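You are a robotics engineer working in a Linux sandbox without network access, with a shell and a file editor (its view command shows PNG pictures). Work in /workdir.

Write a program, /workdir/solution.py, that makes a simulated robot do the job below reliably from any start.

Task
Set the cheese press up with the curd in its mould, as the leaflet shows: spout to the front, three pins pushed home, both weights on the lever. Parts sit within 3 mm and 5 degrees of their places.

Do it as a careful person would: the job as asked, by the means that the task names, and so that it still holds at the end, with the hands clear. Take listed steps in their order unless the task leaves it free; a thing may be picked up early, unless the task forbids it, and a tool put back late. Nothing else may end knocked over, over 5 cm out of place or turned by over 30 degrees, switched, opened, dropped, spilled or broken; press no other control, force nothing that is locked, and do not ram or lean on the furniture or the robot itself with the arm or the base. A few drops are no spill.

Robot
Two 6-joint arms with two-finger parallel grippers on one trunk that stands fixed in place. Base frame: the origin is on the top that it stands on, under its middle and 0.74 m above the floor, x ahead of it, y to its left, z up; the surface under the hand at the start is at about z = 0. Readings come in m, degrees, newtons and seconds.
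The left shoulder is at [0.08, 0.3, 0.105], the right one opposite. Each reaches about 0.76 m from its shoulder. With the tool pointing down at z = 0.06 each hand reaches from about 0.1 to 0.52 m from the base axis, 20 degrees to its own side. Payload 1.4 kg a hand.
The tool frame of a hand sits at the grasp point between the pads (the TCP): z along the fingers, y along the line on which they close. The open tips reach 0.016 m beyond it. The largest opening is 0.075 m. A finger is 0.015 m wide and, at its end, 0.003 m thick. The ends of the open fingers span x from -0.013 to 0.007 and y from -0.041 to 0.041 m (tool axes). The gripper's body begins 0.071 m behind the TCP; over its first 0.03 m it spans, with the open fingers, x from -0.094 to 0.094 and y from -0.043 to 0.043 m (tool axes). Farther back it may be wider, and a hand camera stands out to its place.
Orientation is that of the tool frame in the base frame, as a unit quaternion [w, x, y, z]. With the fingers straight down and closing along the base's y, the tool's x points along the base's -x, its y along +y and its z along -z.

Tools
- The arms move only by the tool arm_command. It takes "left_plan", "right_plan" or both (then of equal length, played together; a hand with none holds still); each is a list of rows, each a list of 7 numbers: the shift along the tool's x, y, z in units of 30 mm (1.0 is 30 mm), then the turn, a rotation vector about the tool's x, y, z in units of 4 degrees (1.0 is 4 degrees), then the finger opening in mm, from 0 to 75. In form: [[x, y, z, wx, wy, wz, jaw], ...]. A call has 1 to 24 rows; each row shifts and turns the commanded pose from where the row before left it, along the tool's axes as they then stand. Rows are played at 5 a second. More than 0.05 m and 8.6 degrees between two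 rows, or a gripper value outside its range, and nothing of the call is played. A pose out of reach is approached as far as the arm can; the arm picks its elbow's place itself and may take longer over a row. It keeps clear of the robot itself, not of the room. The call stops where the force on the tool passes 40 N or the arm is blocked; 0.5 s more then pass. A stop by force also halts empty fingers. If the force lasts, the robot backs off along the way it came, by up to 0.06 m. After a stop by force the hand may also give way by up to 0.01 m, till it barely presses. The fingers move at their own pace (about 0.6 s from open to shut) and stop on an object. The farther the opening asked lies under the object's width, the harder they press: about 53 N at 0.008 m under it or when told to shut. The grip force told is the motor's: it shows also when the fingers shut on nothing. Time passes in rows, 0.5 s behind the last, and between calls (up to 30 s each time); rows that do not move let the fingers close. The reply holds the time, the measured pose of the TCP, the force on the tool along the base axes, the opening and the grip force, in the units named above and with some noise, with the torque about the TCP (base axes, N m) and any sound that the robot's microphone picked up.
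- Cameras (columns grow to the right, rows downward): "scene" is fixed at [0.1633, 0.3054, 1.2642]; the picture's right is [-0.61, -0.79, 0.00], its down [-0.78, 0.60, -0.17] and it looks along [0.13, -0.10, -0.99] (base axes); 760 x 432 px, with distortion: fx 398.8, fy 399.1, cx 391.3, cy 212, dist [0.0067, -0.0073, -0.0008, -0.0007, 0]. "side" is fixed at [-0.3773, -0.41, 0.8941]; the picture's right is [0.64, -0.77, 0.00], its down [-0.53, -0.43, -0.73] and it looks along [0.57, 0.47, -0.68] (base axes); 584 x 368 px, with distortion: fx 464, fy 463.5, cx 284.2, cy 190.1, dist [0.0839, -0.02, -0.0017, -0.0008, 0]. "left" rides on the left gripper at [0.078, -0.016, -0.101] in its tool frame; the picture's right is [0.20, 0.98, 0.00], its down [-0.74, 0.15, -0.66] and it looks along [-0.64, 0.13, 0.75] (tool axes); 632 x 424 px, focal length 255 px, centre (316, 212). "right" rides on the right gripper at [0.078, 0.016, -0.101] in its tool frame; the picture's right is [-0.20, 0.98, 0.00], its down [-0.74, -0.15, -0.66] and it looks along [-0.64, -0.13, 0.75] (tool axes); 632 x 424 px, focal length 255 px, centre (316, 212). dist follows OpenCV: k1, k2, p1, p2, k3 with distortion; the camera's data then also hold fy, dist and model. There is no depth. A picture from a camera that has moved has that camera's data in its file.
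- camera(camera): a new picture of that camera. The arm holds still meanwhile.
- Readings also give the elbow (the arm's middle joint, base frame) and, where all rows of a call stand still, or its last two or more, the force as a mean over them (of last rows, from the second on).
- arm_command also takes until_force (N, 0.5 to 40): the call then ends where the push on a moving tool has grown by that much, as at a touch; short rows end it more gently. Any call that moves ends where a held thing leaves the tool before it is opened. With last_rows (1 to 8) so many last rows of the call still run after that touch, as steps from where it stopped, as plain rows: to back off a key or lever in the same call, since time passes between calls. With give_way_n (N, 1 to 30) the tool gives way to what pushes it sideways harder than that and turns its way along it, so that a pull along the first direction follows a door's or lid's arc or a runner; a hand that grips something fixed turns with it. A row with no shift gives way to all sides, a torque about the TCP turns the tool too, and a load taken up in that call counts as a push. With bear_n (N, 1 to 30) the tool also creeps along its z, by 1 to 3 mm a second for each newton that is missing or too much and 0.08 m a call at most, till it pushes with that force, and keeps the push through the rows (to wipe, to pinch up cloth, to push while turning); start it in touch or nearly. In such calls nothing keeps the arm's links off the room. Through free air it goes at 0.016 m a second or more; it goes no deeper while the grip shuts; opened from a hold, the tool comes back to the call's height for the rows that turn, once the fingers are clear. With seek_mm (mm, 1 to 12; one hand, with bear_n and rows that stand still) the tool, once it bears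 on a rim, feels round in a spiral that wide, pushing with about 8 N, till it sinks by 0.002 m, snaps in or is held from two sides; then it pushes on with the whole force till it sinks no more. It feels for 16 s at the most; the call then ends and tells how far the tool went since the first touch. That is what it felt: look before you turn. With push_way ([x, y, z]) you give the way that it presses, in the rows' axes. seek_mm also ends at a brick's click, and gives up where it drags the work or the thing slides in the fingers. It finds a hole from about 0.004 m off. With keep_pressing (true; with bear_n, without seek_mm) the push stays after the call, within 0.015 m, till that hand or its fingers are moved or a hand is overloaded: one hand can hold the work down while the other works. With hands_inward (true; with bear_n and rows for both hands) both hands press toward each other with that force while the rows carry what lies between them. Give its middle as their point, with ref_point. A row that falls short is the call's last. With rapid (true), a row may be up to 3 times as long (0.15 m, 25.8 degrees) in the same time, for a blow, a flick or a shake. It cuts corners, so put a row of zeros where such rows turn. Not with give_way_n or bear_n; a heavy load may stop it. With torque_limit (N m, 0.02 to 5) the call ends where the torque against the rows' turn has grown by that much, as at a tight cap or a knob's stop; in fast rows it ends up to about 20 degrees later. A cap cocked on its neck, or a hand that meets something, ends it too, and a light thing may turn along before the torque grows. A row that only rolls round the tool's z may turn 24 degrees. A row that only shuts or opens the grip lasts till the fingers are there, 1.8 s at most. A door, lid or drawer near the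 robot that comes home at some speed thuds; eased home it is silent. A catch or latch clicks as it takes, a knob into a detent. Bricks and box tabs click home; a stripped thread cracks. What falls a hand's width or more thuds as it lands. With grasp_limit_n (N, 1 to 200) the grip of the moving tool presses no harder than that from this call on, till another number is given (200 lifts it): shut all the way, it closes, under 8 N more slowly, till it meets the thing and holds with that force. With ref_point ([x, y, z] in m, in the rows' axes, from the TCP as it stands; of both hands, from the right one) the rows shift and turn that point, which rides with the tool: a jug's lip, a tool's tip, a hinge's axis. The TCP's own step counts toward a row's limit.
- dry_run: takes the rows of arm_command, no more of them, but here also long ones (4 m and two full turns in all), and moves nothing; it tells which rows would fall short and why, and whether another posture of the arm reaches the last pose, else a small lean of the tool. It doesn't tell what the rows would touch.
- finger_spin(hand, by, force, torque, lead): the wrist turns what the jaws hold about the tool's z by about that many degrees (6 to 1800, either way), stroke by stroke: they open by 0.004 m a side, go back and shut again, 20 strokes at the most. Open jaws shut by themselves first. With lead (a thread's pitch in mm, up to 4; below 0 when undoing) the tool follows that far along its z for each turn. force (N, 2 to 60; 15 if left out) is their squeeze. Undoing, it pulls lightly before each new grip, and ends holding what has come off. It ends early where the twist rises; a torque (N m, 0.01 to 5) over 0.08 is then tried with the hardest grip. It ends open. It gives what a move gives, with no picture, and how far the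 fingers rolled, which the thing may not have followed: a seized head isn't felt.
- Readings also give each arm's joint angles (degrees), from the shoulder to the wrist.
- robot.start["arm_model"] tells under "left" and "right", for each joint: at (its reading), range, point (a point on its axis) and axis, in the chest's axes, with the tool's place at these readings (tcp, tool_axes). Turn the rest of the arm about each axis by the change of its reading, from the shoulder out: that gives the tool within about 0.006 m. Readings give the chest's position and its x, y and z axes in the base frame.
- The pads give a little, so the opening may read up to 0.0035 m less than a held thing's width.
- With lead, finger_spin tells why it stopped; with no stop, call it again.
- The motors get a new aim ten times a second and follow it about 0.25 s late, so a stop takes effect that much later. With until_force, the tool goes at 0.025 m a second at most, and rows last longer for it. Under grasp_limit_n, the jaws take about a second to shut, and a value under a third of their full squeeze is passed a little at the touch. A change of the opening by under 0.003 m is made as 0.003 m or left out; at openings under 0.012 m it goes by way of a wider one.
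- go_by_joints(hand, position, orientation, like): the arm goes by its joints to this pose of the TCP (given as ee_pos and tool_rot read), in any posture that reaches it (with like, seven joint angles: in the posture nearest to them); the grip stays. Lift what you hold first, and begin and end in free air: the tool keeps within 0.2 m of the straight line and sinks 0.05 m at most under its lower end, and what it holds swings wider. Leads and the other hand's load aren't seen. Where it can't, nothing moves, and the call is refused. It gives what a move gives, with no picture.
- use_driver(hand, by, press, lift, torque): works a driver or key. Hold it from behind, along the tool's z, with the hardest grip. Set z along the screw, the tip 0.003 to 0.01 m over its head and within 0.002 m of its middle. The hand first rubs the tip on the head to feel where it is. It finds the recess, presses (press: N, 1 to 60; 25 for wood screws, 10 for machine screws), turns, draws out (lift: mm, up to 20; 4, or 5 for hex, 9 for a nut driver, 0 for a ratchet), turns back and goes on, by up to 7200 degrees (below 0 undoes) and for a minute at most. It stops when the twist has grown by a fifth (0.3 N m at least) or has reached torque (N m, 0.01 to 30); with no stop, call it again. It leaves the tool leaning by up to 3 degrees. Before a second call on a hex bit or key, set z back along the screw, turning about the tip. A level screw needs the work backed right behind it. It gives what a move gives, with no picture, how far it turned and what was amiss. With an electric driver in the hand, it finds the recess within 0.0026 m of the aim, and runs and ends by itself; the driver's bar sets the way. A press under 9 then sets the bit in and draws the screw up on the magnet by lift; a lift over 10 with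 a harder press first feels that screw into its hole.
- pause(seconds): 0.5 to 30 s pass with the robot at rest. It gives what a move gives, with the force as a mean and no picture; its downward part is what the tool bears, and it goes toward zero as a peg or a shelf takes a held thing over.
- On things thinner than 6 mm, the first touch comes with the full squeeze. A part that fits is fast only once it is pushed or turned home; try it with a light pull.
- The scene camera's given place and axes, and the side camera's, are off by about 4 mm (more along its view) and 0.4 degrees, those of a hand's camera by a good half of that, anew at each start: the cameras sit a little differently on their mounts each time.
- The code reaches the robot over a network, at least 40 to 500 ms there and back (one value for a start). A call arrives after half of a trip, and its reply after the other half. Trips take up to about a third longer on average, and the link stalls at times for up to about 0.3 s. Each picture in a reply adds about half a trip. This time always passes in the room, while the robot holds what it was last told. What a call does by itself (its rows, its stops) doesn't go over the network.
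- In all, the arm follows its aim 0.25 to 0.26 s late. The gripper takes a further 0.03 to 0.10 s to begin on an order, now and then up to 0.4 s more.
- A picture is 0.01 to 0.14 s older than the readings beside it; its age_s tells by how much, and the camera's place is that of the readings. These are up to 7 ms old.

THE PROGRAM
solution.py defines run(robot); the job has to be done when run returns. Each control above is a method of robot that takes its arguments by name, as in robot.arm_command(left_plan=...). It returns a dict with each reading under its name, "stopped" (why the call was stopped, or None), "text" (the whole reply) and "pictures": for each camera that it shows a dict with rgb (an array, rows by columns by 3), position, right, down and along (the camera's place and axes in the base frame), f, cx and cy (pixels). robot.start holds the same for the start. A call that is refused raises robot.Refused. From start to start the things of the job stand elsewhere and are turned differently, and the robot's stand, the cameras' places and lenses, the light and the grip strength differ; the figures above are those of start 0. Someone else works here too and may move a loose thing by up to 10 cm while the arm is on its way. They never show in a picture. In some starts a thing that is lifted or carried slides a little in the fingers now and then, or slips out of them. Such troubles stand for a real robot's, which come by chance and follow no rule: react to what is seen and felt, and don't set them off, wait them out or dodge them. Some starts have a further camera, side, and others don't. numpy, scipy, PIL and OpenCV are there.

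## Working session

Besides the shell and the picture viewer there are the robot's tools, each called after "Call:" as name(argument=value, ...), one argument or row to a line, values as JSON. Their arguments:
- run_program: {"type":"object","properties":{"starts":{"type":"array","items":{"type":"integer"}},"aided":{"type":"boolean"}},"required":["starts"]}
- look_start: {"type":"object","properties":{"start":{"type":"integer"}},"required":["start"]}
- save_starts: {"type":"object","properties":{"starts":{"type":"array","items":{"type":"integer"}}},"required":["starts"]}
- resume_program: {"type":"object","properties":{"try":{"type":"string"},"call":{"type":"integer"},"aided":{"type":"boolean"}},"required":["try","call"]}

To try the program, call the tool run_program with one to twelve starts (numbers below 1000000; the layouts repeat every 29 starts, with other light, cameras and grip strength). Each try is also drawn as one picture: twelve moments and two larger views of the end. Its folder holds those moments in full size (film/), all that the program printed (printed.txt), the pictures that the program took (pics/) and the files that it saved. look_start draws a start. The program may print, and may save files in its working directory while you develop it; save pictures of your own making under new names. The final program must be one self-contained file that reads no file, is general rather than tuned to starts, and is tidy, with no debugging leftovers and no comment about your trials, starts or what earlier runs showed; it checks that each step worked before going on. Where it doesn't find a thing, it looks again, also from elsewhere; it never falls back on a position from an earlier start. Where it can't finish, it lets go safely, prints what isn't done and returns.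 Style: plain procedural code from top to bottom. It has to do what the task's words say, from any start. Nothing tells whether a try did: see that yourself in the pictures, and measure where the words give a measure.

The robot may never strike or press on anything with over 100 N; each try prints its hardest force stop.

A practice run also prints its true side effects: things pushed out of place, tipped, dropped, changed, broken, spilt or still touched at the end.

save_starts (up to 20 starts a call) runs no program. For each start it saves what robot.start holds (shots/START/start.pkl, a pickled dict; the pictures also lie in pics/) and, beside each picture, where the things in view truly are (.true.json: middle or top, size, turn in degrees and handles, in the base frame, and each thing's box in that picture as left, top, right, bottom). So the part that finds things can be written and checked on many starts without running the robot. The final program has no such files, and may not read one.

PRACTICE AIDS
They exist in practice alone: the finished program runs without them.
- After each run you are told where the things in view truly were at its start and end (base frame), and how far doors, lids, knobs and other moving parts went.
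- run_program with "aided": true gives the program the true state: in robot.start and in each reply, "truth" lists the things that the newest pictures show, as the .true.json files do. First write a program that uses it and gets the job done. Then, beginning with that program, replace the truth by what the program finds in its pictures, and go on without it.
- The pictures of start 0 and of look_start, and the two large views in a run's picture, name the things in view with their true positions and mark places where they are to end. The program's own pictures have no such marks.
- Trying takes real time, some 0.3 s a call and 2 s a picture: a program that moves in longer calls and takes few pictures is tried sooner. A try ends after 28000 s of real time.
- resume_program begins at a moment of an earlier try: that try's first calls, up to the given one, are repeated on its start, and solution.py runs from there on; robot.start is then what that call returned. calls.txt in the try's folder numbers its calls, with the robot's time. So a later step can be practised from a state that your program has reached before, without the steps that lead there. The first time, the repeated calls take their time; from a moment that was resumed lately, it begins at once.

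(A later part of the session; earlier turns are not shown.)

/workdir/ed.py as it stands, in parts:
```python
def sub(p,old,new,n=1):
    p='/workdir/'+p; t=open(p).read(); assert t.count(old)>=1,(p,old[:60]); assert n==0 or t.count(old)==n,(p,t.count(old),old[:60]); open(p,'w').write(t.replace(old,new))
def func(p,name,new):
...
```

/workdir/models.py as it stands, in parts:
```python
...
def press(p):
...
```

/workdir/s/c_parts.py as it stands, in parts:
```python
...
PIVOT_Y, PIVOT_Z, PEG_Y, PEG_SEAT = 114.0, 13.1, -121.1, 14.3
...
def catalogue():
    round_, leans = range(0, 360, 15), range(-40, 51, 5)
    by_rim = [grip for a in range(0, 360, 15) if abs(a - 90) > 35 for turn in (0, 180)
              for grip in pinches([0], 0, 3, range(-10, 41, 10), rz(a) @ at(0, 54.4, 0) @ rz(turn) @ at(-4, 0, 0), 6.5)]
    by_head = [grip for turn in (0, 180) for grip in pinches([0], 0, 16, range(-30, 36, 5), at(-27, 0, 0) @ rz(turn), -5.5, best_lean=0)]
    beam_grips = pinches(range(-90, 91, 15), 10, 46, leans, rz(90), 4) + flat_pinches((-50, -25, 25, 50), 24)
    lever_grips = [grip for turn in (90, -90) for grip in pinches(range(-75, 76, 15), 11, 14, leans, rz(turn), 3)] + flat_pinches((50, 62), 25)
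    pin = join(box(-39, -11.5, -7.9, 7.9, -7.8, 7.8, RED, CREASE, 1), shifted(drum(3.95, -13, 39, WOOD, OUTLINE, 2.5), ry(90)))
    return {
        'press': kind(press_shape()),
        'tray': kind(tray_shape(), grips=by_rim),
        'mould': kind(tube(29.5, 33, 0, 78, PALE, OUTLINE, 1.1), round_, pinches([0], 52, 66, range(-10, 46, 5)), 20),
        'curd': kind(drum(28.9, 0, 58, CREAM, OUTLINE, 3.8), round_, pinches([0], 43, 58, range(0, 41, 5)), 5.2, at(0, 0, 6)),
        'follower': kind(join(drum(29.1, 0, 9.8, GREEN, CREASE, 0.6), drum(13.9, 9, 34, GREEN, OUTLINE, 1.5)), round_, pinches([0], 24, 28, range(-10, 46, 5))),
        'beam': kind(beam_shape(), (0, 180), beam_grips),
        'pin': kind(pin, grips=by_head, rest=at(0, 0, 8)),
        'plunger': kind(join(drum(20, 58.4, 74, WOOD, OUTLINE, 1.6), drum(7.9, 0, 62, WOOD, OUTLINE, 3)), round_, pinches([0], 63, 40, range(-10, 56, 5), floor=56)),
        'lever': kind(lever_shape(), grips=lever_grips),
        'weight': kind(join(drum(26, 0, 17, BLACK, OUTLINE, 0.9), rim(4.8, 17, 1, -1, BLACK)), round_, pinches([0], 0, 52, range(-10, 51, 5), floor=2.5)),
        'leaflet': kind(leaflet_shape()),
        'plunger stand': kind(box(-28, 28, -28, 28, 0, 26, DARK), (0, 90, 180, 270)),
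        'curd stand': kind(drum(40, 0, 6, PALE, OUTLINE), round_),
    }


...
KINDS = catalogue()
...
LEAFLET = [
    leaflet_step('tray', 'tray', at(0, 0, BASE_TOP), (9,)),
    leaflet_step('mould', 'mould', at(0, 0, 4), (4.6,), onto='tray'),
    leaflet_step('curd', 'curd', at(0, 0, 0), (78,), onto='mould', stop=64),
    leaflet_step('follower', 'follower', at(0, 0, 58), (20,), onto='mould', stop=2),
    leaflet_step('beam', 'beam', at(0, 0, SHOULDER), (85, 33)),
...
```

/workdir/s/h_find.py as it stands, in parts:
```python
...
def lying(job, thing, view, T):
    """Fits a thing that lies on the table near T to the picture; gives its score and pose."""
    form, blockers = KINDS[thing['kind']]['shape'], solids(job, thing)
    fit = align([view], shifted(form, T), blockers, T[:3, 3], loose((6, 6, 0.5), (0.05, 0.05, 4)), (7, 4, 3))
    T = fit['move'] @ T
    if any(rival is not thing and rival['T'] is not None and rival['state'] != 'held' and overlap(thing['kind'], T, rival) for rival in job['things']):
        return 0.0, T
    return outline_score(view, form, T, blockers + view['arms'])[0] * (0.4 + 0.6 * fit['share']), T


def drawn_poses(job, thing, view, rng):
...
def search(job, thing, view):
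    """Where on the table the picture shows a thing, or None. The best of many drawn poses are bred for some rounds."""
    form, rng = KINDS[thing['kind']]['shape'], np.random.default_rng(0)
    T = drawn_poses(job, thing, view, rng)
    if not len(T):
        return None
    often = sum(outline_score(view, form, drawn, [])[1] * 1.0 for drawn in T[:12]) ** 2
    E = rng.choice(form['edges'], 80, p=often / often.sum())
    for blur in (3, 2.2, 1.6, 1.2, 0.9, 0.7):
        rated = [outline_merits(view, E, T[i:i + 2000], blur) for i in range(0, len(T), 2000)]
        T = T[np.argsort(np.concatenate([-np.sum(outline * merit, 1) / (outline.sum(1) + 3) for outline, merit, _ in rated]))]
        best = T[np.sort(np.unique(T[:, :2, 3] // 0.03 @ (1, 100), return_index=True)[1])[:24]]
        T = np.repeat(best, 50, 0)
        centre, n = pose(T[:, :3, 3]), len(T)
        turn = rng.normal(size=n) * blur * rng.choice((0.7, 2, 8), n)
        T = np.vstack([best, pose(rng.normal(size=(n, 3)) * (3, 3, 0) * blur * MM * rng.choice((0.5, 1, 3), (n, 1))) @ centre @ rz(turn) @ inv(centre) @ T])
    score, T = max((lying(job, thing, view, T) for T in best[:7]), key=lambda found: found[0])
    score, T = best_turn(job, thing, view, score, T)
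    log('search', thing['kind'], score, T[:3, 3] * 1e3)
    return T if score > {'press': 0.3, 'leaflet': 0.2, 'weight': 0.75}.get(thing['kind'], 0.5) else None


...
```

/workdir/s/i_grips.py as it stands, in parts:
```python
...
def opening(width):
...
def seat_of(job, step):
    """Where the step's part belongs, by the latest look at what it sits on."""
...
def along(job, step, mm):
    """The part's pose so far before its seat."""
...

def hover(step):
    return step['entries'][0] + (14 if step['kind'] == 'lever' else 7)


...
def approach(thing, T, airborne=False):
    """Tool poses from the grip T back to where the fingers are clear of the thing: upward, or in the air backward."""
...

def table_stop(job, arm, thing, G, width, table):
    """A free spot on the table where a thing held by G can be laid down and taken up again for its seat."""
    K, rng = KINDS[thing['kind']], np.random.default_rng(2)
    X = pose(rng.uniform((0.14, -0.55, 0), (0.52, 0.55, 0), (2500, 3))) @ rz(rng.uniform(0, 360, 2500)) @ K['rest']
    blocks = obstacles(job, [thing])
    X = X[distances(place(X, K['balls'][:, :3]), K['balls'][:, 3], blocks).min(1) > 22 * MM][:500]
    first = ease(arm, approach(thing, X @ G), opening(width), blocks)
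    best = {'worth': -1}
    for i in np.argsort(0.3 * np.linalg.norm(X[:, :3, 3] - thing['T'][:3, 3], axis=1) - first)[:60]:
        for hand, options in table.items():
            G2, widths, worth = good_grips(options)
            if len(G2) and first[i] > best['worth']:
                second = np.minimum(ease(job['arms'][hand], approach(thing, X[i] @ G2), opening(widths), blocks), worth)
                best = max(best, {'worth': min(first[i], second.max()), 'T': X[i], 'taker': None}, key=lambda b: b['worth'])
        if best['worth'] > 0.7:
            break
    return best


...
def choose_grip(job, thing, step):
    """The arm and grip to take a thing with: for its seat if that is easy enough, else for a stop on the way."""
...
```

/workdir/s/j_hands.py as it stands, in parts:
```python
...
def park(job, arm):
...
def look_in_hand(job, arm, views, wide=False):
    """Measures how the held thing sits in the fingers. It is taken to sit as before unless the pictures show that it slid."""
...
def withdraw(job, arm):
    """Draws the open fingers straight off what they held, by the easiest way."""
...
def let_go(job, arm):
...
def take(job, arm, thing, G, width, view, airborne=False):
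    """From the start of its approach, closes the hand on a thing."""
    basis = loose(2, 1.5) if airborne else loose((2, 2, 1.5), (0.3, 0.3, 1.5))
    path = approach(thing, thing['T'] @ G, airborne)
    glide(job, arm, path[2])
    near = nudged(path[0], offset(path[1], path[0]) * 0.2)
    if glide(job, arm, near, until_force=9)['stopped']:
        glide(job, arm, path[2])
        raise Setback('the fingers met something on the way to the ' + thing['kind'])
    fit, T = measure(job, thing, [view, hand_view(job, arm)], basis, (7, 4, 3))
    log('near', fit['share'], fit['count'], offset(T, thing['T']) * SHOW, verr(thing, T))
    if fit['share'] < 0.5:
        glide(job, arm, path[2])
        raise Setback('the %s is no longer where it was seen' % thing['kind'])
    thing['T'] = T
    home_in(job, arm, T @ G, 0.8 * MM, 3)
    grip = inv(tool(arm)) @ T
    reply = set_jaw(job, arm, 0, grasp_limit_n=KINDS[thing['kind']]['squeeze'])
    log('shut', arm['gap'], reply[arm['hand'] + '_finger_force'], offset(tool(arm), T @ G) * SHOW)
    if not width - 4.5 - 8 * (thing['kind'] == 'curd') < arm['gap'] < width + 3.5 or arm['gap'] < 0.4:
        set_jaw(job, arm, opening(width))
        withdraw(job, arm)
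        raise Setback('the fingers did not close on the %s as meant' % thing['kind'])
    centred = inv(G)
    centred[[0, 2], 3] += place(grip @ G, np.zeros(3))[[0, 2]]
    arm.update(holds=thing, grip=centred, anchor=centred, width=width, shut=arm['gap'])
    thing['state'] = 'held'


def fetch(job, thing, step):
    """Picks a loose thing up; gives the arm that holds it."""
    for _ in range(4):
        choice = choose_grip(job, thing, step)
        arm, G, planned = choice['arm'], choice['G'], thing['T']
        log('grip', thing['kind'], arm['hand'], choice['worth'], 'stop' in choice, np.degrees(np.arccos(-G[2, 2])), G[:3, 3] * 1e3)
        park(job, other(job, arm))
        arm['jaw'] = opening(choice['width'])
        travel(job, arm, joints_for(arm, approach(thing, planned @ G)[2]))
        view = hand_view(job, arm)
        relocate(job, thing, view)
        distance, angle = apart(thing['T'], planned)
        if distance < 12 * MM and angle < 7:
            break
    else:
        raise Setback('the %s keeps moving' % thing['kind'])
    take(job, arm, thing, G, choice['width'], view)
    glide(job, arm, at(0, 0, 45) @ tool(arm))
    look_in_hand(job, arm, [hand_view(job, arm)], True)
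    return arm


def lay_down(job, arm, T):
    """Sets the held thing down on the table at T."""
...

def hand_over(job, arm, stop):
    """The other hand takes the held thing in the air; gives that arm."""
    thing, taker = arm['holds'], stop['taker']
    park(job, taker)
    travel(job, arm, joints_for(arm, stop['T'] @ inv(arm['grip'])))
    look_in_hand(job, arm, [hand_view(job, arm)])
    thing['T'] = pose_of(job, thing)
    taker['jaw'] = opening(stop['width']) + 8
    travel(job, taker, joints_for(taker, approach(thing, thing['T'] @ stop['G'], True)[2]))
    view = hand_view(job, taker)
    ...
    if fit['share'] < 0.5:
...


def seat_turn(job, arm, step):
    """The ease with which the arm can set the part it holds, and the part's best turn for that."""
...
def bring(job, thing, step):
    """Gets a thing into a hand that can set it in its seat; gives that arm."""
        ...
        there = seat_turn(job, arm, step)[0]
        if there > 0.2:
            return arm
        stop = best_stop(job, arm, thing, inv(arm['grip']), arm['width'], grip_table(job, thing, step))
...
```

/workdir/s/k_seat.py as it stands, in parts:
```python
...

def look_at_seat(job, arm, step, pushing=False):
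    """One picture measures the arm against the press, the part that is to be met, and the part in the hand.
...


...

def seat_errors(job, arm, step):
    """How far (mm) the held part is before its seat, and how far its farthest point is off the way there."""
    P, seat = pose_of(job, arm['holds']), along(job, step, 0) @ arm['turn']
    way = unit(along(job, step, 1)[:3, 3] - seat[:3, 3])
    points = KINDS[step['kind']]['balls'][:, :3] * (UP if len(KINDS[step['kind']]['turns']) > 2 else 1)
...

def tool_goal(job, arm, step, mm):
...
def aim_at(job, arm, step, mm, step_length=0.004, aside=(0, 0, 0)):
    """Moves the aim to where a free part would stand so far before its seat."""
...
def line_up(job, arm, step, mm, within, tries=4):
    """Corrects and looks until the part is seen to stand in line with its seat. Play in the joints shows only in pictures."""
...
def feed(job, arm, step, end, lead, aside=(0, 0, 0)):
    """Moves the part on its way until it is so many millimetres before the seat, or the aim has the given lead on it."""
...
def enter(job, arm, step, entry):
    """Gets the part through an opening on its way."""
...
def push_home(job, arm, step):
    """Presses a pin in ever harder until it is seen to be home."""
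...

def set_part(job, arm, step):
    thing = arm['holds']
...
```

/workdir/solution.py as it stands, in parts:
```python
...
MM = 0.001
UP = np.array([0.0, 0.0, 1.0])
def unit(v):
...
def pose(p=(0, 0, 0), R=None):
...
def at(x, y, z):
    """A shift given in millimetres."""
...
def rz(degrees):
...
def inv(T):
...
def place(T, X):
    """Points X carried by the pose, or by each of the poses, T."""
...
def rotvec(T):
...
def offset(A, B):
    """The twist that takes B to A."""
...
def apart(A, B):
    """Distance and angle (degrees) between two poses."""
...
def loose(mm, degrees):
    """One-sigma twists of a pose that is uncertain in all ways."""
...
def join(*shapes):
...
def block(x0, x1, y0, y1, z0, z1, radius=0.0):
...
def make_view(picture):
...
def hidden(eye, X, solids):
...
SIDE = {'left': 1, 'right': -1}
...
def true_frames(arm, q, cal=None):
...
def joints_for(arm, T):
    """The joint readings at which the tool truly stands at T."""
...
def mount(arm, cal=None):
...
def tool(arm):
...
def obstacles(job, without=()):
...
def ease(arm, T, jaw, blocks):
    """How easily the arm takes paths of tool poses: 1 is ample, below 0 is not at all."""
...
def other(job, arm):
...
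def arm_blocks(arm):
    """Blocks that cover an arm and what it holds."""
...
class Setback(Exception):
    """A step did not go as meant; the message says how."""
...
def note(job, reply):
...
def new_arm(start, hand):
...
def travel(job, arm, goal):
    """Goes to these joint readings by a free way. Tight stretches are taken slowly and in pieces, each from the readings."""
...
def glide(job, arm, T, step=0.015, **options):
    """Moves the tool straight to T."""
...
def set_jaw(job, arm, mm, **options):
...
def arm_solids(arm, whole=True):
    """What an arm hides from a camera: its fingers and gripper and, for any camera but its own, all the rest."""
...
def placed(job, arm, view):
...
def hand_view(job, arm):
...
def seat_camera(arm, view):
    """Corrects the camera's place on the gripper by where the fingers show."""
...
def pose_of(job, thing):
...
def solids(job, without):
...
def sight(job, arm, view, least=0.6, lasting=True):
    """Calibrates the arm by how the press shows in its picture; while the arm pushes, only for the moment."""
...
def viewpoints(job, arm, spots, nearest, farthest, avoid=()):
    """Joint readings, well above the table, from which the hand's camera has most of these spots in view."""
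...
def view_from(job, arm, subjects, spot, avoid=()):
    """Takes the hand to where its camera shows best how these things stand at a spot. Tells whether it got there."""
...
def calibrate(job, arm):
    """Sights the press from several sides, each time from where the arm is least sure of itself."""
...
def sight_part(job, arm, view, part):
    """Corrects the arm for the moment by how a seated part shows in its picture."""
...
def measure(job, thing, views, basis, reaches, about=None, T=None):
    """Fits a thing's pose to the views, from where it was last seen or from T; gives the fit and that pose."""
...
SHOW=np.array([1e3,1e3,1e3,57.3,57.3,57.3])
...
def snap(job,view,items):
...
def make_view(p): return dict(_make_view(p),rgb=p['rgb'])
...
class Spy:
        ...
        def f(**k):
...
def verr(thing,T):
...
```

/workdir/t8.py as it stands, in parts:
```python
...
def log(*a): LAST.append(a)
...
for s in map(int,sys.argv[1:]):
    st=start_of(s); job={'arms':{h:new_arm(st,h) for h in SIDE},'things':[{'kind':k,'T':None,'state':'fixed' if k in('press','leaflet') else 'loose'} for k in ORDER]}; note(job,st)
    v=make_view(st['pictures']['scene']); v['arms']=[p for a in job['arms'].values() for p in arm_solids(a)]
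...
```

```bash
cd /workdir && export OMP_NUM_THREADS=1 && python3 - <<'E'
from ed import *
sub('s/h_find.py',"'weight': 0.75}","'weight': 0.62}")
sub('s/h_find.py',"""        return 0.0, T
""","""        return 0.0, T
    if any(sort == thing['kind'] and apart(T, ghost)[0] < 0.02 for sort, ghost in job['ghosts']):
        return 0.0, T
""")
sub('t8.py',"job={'arms'","job={'ghosts':[],'arms'")
open('s/h_find.py','a').write('''def fixed_view(job, picture):
    return dict(make_view(picture), arms=[planes for arm in job['arms'].values() for planes in arm_solids(arm)])


def missing(job):
    return [thing for thing in job['things'] if thing['T'] is None and thing['state'] != 'held']


def survey(job):
    """Checks with the fixed cameras that the loose things are where they were, and looks for those that are not."""
    for name in job['cameras']:
        view = fixed_view(job, job['robot'].camera(camera=name)['pictures'][name])
        for thing in job['things'] * (name == 'scene'):
            if thing['T'] is not None and thing['state'] == 'loose' and thing['T'][2, 3] < 0.015:
                balls = place(thing['T'], KINDS[thing['kind']]['balls'][:, :3])
                if not hidden(view['T'][:3, 3], balls, view['arms'] + solids(job, thing)).any() and lying(job, thing, view, thing['T'])[0] < 0.3:
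                    log('gone', thing['kind'])
                    thing['T'] = None
        for thing in missing(job):
            thing['T'] = search(job, thing, view)
        if all(thing['kind'].endswith('stand') for thing in missing(job)):
            break


def look_around(job, thing):
    """Looks for a thing with the hands' cameras, over one stretch of the table after another."""
    for x, y in ((0.15, 0), (0.45, 0), (0.2, 0.25), (0.2, -0.25), (0.5, 0.3), (0.5, -0.3), (0.25, 0.5), (0.25, -0.5)):
        spot = np.array([x, y + job['press']['T'][1, 3], 0])
        arm = job['arms']['left' if spot[1] > 0 else 'right']
        q = viewpoints(job, arm, spot[None], 0.3, 0.42)
        if len(q) and not arm['holds']:
            travel(job, arm, q[np.argmin((true_frames(arm, q)[6] @ mount(arm))[:, 2, 2])])
            thing['T'] = search(job, thing, hand_view(job, arm))
            park(job, arm)
            if thing['T'] is not None:
                return
    raise Setback('the %s is nowhere to be seen' % thing['kind'])


def relocate(job, thing, view):
    """Measures a thing that is about to be taken, and its neighbours, from near by."""
    basis = loose((7, 7, 2), (0.3, 0.3, 4)) if thing['T'][2, 3] < 0.015 else loose(2, 2)
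    tried = [thing['T'] @ rz(turn) for turn in (0, 180)[:1 + (thing['kind'] == 'lever')]]
    fit, T = max((measure(job, thing, [view], basis, (24, 10, 4, 3), T=T) for T in tried), key=lambda found: found[0]['share'])
    log('found', fit['share'], fit['count'], offset(T, thing['T']) * SHOW, verr(thing, T))
    snap(job, view, [(thing, T)])
    if fit['share'] < 0.6 or fit['count'] < 25:
        job['ghosts'].append((thing['kind'], thing['T']))
        thing['T'] = None
        raise Setback('the %s is not where it was seen' % thing['kind'])
    thing['T'] = T
    for near in job['things']:
        if near is not thing and near['state'] == 'loose' and near['T'] is not None and apart(near['T'], T)[0] < 0.2:
            fit, P = measure(job, near, [view], loose((5, 5, 1), (0.2, 0.2, 3)), (16, 7, 4, 3))
            if fit['share'] > 0.7 and fit['count'] > 40:
                near['T'] = P


''')
# ---- seat geometry helpers
sub('s/i_grips.py',"def hover(step):",'''def nearest_turn(job, step, P):
    turns = KINDS[step['kind']]['turns']
    return turns[np.argmax(np.einsum('ij,nij->n', P[:3, :3], (seat_of(job, step) @ turns)[:, :3, :3]))]


def off_way(job, step, P):
    """How far (mm) a part at P is before its seat, and how far its farthest point is off the way there."""
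    K, seat = KINDS[step['kind']], along(job, step, 0) @ nearest_turn(job, step, P)
    way = unit(along(job, step, 1)[:3, 3] - seat[:3, 3])
    points = K['balls'][:, :3] * (UP if len(K['turns']) > 2 else 1)
    errors = (place(P, points) - place(seat, points)) / MM
    return (P[:3, 3] - seat[:3, 3]) @ way / MM, np.linalg.norm(errors - np.outer(errors @ way, way), axis=1).max()


def on_its_way(job, step, P):
    """Whether a part at P is already in its seat or in the way to it."""
    depth, aside = off_way(job, step, P)
    return -8 < depth < step['entries'][0] + 3 and aside < 16


def hover(step):''')
sub('s/i_grips.py',"""X = pose(rng.uniform((0.14, -0.55, 0), (0.52, 0.55, 0), (2500, 3))) @ rz(rng.uniform(0, 360, 2500)) @ K['rest']
""","""X = pose(rng.uniform((0.14, -0.42, 0), (0.52, 0.42, 0), (2500, 3)) + job['press']['T'][:3, 3] * (0, 1, 0)) @ rz(rng.uniform(0, 360, 2500)) @ K['rest']
""")
sub('s/c_parts.py',"5.2, at(0, 0, 6))","5.2, at(0, 0, 3))")
sub('s/j_hands.py',"""    log('shut',""","""    if KINDS[thing['kind']]['squeeze'] < 10:
        reply = note(job, job['robot'].pause(seconds=1.5))
    log('shut',""")
sub('s/j_hands.py',"""    glide(job, arm, at(0, 0, 45) @ tool(arm))
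    look_in_hand""","""    if not on_its_way(job, step, thing['T']):
        glide(job, arm, at(0, 0, 45) @ tool(arm))
    look_in_hand""")
sub('s/j_hands.py',"        if there > 0.2:\n","        if there > 0.2 or on_its_way(job, step, pose_of(job, thing)):\n")
sub('s/j_hands.py',"            break\n    else:\n        raise Setback('the %s keeps moving'","            break\n    else:\n        raise Setback('the %s keeps moving'")
t=open('s/k_seat.py').read(); a=t.index('def set_part')
open('s/k_seat.py','w').write(t[:a]+'''def watch(job, arm, step):
    """Takes the other hand to where it sees the held part meet its seat."""
    thing = arm['holds']
    ahead = arm_blocks(dict(arm, q=joints_for(arm, tool_goal(job, arm, step, step['stop']))))
    spot = place(pose_of(job, thing), MM * np.array(MEETS.get(step['kind'], (0, 0, 0))))
    job['watched'] = view_from(job, other(job, arm), [thing, job['parts'].get(step['onto'], job['press'])], spot, ahead)


def insert(job, arm, step):
    """Moves the held part from before its seat into it."""
    look_at_seat(job, arm, step)
    watch(job, arm, step)
    look_at_seat(job, arm, step)
    entries = [entry for entry in step['entries'] if entry - 7 < seat_errors(job, arm, step)[0]]
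    for entry in entries:
        if entry != entries[0]:
            feed(job, arm, step, entry + 4, step['lead'])
        enter(job, arm, step, entry)
    if step['kind'] == 'pin':
        push_home(job, arm, step)
    elif step['kind'] == 'lever':
        feed(job, arm, step, 2, step['lead'])
        line_up(job, arm, step, 0, 1.5, 2)
        aim_at(job, arm, step, 0, aside=(0, 0, -3))
        return
    elif step['kind'] == 'weight':
        askew = place(inv(job['press']['T']), seat_of(job, step)[:3, 3])[0] / MM
        feed(job, arm, step, step['stop'], step['lead'], (-askew, 0, 0))
        return
    else:
        if not entries:
            line_up(job, arm, step, seat_errors(job, arm, step)[0] + 1.5, 1.5, 2)
        feed(job, arm, step, step['stop'] - (step['stop'] == 0), step['lead'])
    aim_at(job, arm, step, seat_errors(job, arm, step)[0])


def set_part(job, arm, step):
    thing, P = arm['holds'], pose_of(job, arm['holds'])
    job['watched'], arm['slack'] = False, arm['aim'] - arm['q']
    if on_its_way(job, step, P):
        arm['turn'] = nearest_turn(job, step, P)
    else:
        arm['turn'] = seat_turn(job, arm, step)[1]
        park(job, other(job, arm))
        travel(job, arm, joints_for(arm, tool_goal(job, arm, step, hover(step))))
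    insert(job, arm, step)
    look_at_seat(job, arm, step, True)
    log('release', *seat_errors(job, arm, step))
    let_go(job, arm)
    return [arm] + [other(job, arm)] * job['watched']


def misfit(job, step, P):
    """By how many millimetres and degrees a part at P is out of its seat."""
    K, seat = KINDS[step['kind']], seat_of(job, step) @ nearest_turn(job, step, P)
    middle = K['balls'][:, :3].mean(0)
    angle = apart(P, seat)[1] if len(K['turns']) < 3 else np.degrees(np.arccos(min(P[:3, 2] @ seat[:3, 2], 1)))
    return np.linalg.norm(place(P, middle) - place(seat, middle)) / MM, angle


def find_in_seat(job, step, thing, arms):
    """The pose at which these hands see a part in its seat or on the way to it, or None."""
    views = [hand_view(job, arm) for arm in arms]
    for arm, view in zip(arms, views):
        sight(job, arm, view)
        if step['onto']:
            sight_part(job, arm, view, job['parts'][step['onto']])
    found = []
    for depth in np.arange(0, step['entries'][0] + 4, 7):
        start = pose(step['way'] * depth * MM) @ seat_of(job, step)
        found.append(measure(job, thing, views, loose(2.5, 2), (12, 5, 3), T=start))
        if found[0][0]['share'] > 0.8:
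            break
    fit, T = max(found, key=lambda f: f[0]['share'] * (f[0]['count'] >= 12))
    log('seated', step['name'], fit['share'], fit['count'], *misfit(job, step, T), verr(thing, T))
    for view in views: snap(job, view, [(thing, T)])
    return T if fit['share'] > 0.55 and fit['count'] >= 12 else None


''')
func('s/k_seat.py','seat_errors','''
def seat_errors(job, arm, step):
    return off_way(job, step, pose_of(job, arm['holds']))
''')
sub('s/k_seat.py',"def look_at_seat","MEETS = {'lever': (0, PIVOT_Y, PIVOT_Z), 'pin': (25, 0, 0), 'beam': (0, 0, 12), 'tray': (-30, 0, 9)}\n\n\ndef look_at_seat")
E
cat > s/m_run.py <<'E'
# ---------------------------------------------------------------- the job

THINGS = ('press', 'leaflet', 'tray', 'beam', 'lever', 'follower', 'weight', 'weight', 'pin', 'pin', 'pin', 'mould', 'curd', 'plunger', 'plunger stand', 'curd stand')


def new_job(robot):
    things = [{'kind': sort, 'T': None, 'state': 'fixed' if sort in ('press', 'leaflet') else 'loose'} for sort in THINGS]
    job = {'robot': robot, 'arms': {hand: new_arm(robot.start, hand) for hand in SIDE}, 'things': things, 'press': things[0], 'parts': {}, 'ghosts': [],
           'cameras': [name for name in ('scene', 'side') if name in robot.start['pictures']],
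           'fixtures': block(-70, 30, -50, 50, 0, 900, 50)['blocks'] + block(790, 900, -2000, 2000, 0, 2000)['blocks']}
    note(job, robot.start)
    return job


def get_bearings(job):
    """Finds the press, moves the arms out of the cameras' way, finds the parts and calibrates the arms."""
    start = job['robot'].start['pictures']
    for name in job['cameras']:
        for thing in job['things'][:2]:
            if thing['T'] is None:
                thing['T'] = search(job, thing, fixed_view(job, start[name]))
    unknown = block(-2000, 2000, -2000, 2000, 0, 70)['blocks']
    job['fixtures'] += unknown
    for hand, arm in job['arms'].items():
        view = placed(job, arm, make_view(start[hand]))
        seat_camera(arm, view)
        if job['press']['T'] is not None:
            sight(job, arm, placed(job, arm, view), 0.7)
        park(job, arm)
    job['fixtures'].pop()
    survey(job)
    if job['press']['T'] is None:
        raise Setback('the press is nowhere to be seen')
    for arm in job['arms'].values():
        calibrate(job, arm)
        park(job, arm)


def next_part(job, step):
    """The thing to use for a step: one that is in a hand or on its way already, else the one that is easiest to take."""
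    things = [thing for thing in job['things'] if thing['kind'] == step['kind'] and thing['state'] != 'set']
    for thing in things:
        if thing['state'] == 'held' or (thing['T'] is not None and on_its_way(job, step, thing['T'])):
            return thing
    survey(job)
    if all(thing['T'] is None for thing in things):
        clear_view(job)
        survey(job)
    if all(thing['T'] is None for thing in things):
        job['ghosts'].clear()
        look_around(job, things[0])
    things = [thing for thing in things if thing['T'] is not None]
    return things[0] if len(things) == 1 else max(things, key=lambda thing: grip_worth(job, thing, step))


def grip_worth(job, thing, step):
    try:
        choice = choose_grip(job, thing, step)
    except Setback:
        return -9
    return choice['worth'] - 0.3 * ('stop' in choice)


def clear_view(job):
    for arm in job['arms'].values():
        if not arm['holds']:
            park(job, arm)


def check_hands(job):
    """Finds out whether the hands still hold their things. Gives the thing that has been lost, if any."""
    note(job, job['robot'].pause(seconds=1.5))
    lost = None
    for arm in job['arms'].values():
        if arm['holds']:
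            try:
                look_in_hand(job, arm, [hand_view(job, arm)], True)
            except Setback:
                if arm['gap'] < 0.5 * arm['shut'] + 1.5:
                    lost, arm['holds'] = arm['holds'], None
                    lost.update(T=None, state='loose', near=tool(arm)[:3, 3])
                    set_jaw(job, arm, 20)
                    withdraw(job, arm)
    return lost


def look_at_place(job, step, thing):
    """Looks from a good side at a part's seat; gives the pose at which the part is there, or None."""
    thing['T'] = seat_of(job, step)
    spot = place(thing['T'], MM * np.array(MEETS.get(step['kind'], (0, 0, 0))))
    for arm in sorted(job['arms'].values(), key=lambda arm: -SIDE[arm['hand']] * spot[1]):
        park(job, other(job, arm))
        if view_from(job, arm, [thing, job['parts'].get(step['onto'], job['press'])], spot):
            return find_in_seat(job, step, thing, [arm])


def settle(job, step, thing, T, allowance):
    """Notes where a part was seen after it left the hand, and tells whether it is in its seat."""
    thing['T'] = T
    if T is None or not np.all(np.array(misfit(job, step, T)) < np.array([2.5, 4]) * allowance):
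        return False
    thing['state'] = 'set'
    job['parts'][step['name']] = thing
    if step['kind'] != 'lever':
        seat = seat_of(job, step) @ nearest_turn(job, step, T)
        thing['T'] = seat @ rz(np.degrees(rotvec(inv(seat) @ T)[2]) * (step['kind'] == 'tray'))
    return True


def do_step(job, step):
    """Does one step of the leaflet, and after a setback tries again from what it then finds."""
    for attempt in range(7):
        allowance = 1 + 0.15 * attempt
        try:
            lost = check_hands(job) if attempt else None
            if lost and np.linalg.norm(lost['near'] - seat_of(job, step)[:3, 3]) < 0.2 and settle(job, step, lost, look_at_place(job, step, lost), allowance):
                return
            thing = next_part(job, step)
            arms = set_part(job, bring(job, thing, step), step)
            if settle(job, step, thing, find_in_seat(job, step, thing, arms), allowance) or settle(job, step, thing, look_at_place(job, step, thing), allowance):
                return
            raise Setback('the %s is not in its seat' % step['name'])
        except Setback as setback:
            print('%s, try %d: %s' % (step['name'], attempt + 1, setback))
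            log('SETBACK', setback)
    raise Setback('the %s could not be set' % step['name'])


def clear_hands(job):
    """Lays down what the hands still hold and takes them away from the press."""
    for arm in job['arms'].values():
        try:
            check_hands(job)
            if arm['holds']:
                put_aside(job, arm)
            park(job, arm)
        except Setback as setback:
            print('While clearing the hands: %s' % setback)


def run(robot):
    job = new_job(Spy(robot))
    try:
        get_bearings(job)
        for step in LEAFLET:
            log('=====', step['name'])
            do_step(job, step)
    except Setback as setback:
        print('Stopped: %s.' % setback)
    clear_hands(job)
    left = [step['name'] for step in LEAFLET if step['name'] not in job['parts']]
    print('Not done: %s.' % ', '.join(left) if left else 'The cheese press is set up.')
E
python3 - <<'E'
import sys; sys.path.insert(0,'/workdir')
from ed import *
sub('s/i_grips.py','''def table_stop(job, arm, thing, G, width, table):
    """A free spot on the table where a thing held by G can be laid down and taken up again for its seat."""
''','''def free_spots(job, arm, thing, G, width):
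    """Poses on the bare table for a thing that is held by G, and the ease of laying it there."""
''')
sub('s/i_grips.py','''    first = ease(arm, approach(thing, X @ G), opening(width), blocks)
    best = {'worth': -1}
    for i in np.argsort(0.3''','''    return X, ease(arm, approach(thing, X @ G), opening(width), blocks)


def table_stop(job, arm, thing, G, width, table):
    """A free spot where a thing held by G can be laid down and taken up again for its seat."""
    X, first = free_spots(job, arm, thing, G, width)
    best, blocks = {'worth': -1}, obstacles(job, [thing])
    for i in np.argsort(0.3''')
sub('s/j_hands.py',"def hand_over(",'''def put_aside(job, arm):
    X, worth = free_spots(job, arm, arm['holds'], inv(arm['grip']), arm['width'])
    if not len(X) or worth.max() <= 0:
        raise Setback('there is no room to lay the %s down' % arm['holds']['kind'])
    lay_down(job, arm, X[np.argmax(worth - 0.3 * np.linalg.norm(X[:, :3, 3] - tool(arm)[:3, 3], axis=1))])


def hand_over(''')
E
./mk.sh; python3 -m pyflakes solution.py 2>/dev/null | head
```

```text
(no output)
```

Call:
run_program(
  starts=[0,8],
  aided=true,
)

```text
start 0: the program ran to its end; ended at 905 s after 397 calls; force stops 0; side effects: none; picture: runs/020_start0/film.png
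truly, at the start (base frame, m): steel whey tray middle [0.297, 0.536, 0.009], turned -91.0 degrees; white cheese mould middle [0.248, 0.358, 0.039], turned -102.0 degrees; fresh curd middle [0.37, 0.363, 0.035], turned 172.0 degrees; green follower middle [0.092, 0.008, 0.017], turned 178.0 degrees; oak cross beam middle [0.26, -0.101, 0.012], turned -89.0 degrees; red press pin middle [0.363, -0.074, 0.008], turned -97.0 degrees; red press pin middle [0.395, -0.142, 0.008], turned -93.0 degrees; red press pin middle [0.391, -0.188, 0.008], turned -93.0 degrees; beech plunger middle [0.547, 0.068, 0.037], turned 166.0 degrees; ash lever middle [0.534, -0.211, 0.028], turned -59.0 degrees; iron press weight middle [0.173, -0.23, 0.009], turned -59.0 degrees; iron press weight middle [0.345, -0.253, 0.009], turned 172.0 degrees; curd stand middle [0.384, 0.343, 0.003], turned -99.0 degrees; plunger stand middle [0.233, 0.135, 0.013], turned -90.0 degrees; cheese press leaflet middle [0.629, 0.438, 0.133], turned -97.0 degrees
truly, at the end (base frame, m): steel whey tray middle [0.345, 0.119, 0.031], turned -88.0 degrees; white cheese mould middle [0.393, 0.09, 0.072], turned -149.0 degrees; fresh curd middle [0.381, 0.103, 0.063], turned 163.0 degrees; green follower middle [0.092, 0.008, 0.017], turned 178.0 degrees; oak cross beam middle [0.26, -0.101, 0.012], turned -89.0 degrees; red press pin middle [0.363, -0.074, 0.008], turned -97.0 degrees; red press pin middle [0.395, -0.142, 0.008], turned -93.0 degrees; red press pin middle [0.391, -0.188, 0.008], turned -93.0 degrees; beech plunger middle [0.547, 0.068, 0.037], turned 166.0 degrees; ash lever middle [0.534, -0.211, 0.028], turned -59.0 degrees; iron press weight middle [0.173, -0.23, 0.009], turned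 -59.0 degrees; iron press weight middle [0.345, -0.253, 0.009], turned 172.0 degrees; separator disc middle [0.163, -0.876, 0.013], turned -90.0 degrees
curd, try 1: the curd is not in its seat
curd, try 2: the curd is not in its seat
curd, try 3: the curd is not in its seat
curd, try 4: the curd is nowhere to be seen
curd, try 5: the curd is nowhere to be seen
curd, try 6: the curd is nowhere to be seen
curd, try 7: the curd is nowhere to be seen
Stopped: the curd could not be set.
Not done: curd, follower, beam, left pin, right pin, plunger, lever, lever pin, first weight, second weight.

start 8: the program ran to its end; ended at 465 s after 254 calls; force stops 0; side effects: none; picture: runs/020_start8/film.png
truly, at the start (base frame, m): steel whey tray middle [0.252, 0.386, 0.009], turned -68.0 degrees; white cheese mould middle [0.167, 0.142, 0.039], turned -60.0 degrees; fresh curd middle [0.353, 0.233, 0.035], turned -77.0 degrees; green follower middle [0.532, 0.005, 0.017], turned 110.0 degrees; oak cross beam middle [0.245, -0.167, 0.012], turned -88.0 degrees; red press pin middle [0.329, -0.159, 0.008], turned -111.0 degrees; red press pin middle [0.355, -0.231, 0.008], turned -70.0 degrees; red press pin middle [0.337, -0.293, 0.008], turned -98.0 degrees; beech plunger middle [0.165, -0.104, 0.037], turned -118.0 degrees; ash lever middle [0.448, -0.316, 0.028], turned -87.0 degrees; iron press weight middle [0.204, -0.368, 0.009], turned -102.0 degrees; iron press weight middle [0.294, -0.43, 0.009], turned -133.0 degrees; curd stand middle [0.353, 0.233, 0.003], turned -77.0 degrees; cheese press leaflet middle [0.658, 0.382, 0.133], turned -89.0 degrees; plunger stand middle [0.233, 0.035, 0.013], turned -90.0 degrees
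truly, at the end (base frame, m): steel whey tray middle [0.345, 0.027, 0.031], turned -122.0 degrees; white cheese mould middle [0.548, -0.104, 0.033], turned -81.0 degrees; fresh curd middle [0.351, 0.018, 0.055], turned -100.0 degrees; green follower middle [0.533, 0.009, 0.017], turned 109.0 degrees; oak cross beam middle [0.245, -0.167, 0.012], turned -88.0 degrees; red press pin middle [0.329, -0.159, 0.008], turned -111.0 degrees; red press pin middle [0.355, -0.231, 0.008], turned -70.0 degrees; red press pin middle [0.337, -0.293, 0.008], turned -98.0 degrees; beech plunger middle [0.165, -0.104, 0.037], turned -118.0 degrees; ash lever middle [0.448, -0.316, 0.028], turned -87.0 degrees; iron press weight middle [0.204, -0.368, 0.009], turned -102.0 degrees; iron press weight middle [0.294, -0.43, 0.009], turned -133.0 degrees
curd, try 1: the curd is not in its seat
curd, try 2: the curd is no longer where it was seen
curd, try 3: the fingers did not close on the curd as meant
curd, try 4: the fingers did not close on the curd as meant
curd, try 5: the fingers did not close on the curd as meant
curd, try 6: the fingers did not close on the curd as meant
curd, try 7: the curd is not where it was seen
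Stopped: the curd could not be set.
Not done: curd, follower, beam, left pin, right pin, plunger, lever, lever pin, first weight, second weight.
```

```bash
cd /workdir; wc -l s/*.py dbg.py
```

```text
   95 s/a_geom.py
  114 s/b_shape.py
  134 s/c_parts.py
  172 s/d_vision.py
  112 s/e_arm.py
  174 s/f_plan.py
  250 s/g_move.py
  166 s/h_find.py
  177 s/i_grips.py
  174 s/j_hands.py
  177 s/k_seat.py
  152 s/m_run.py
   34 dbg.py
 1931 total
```

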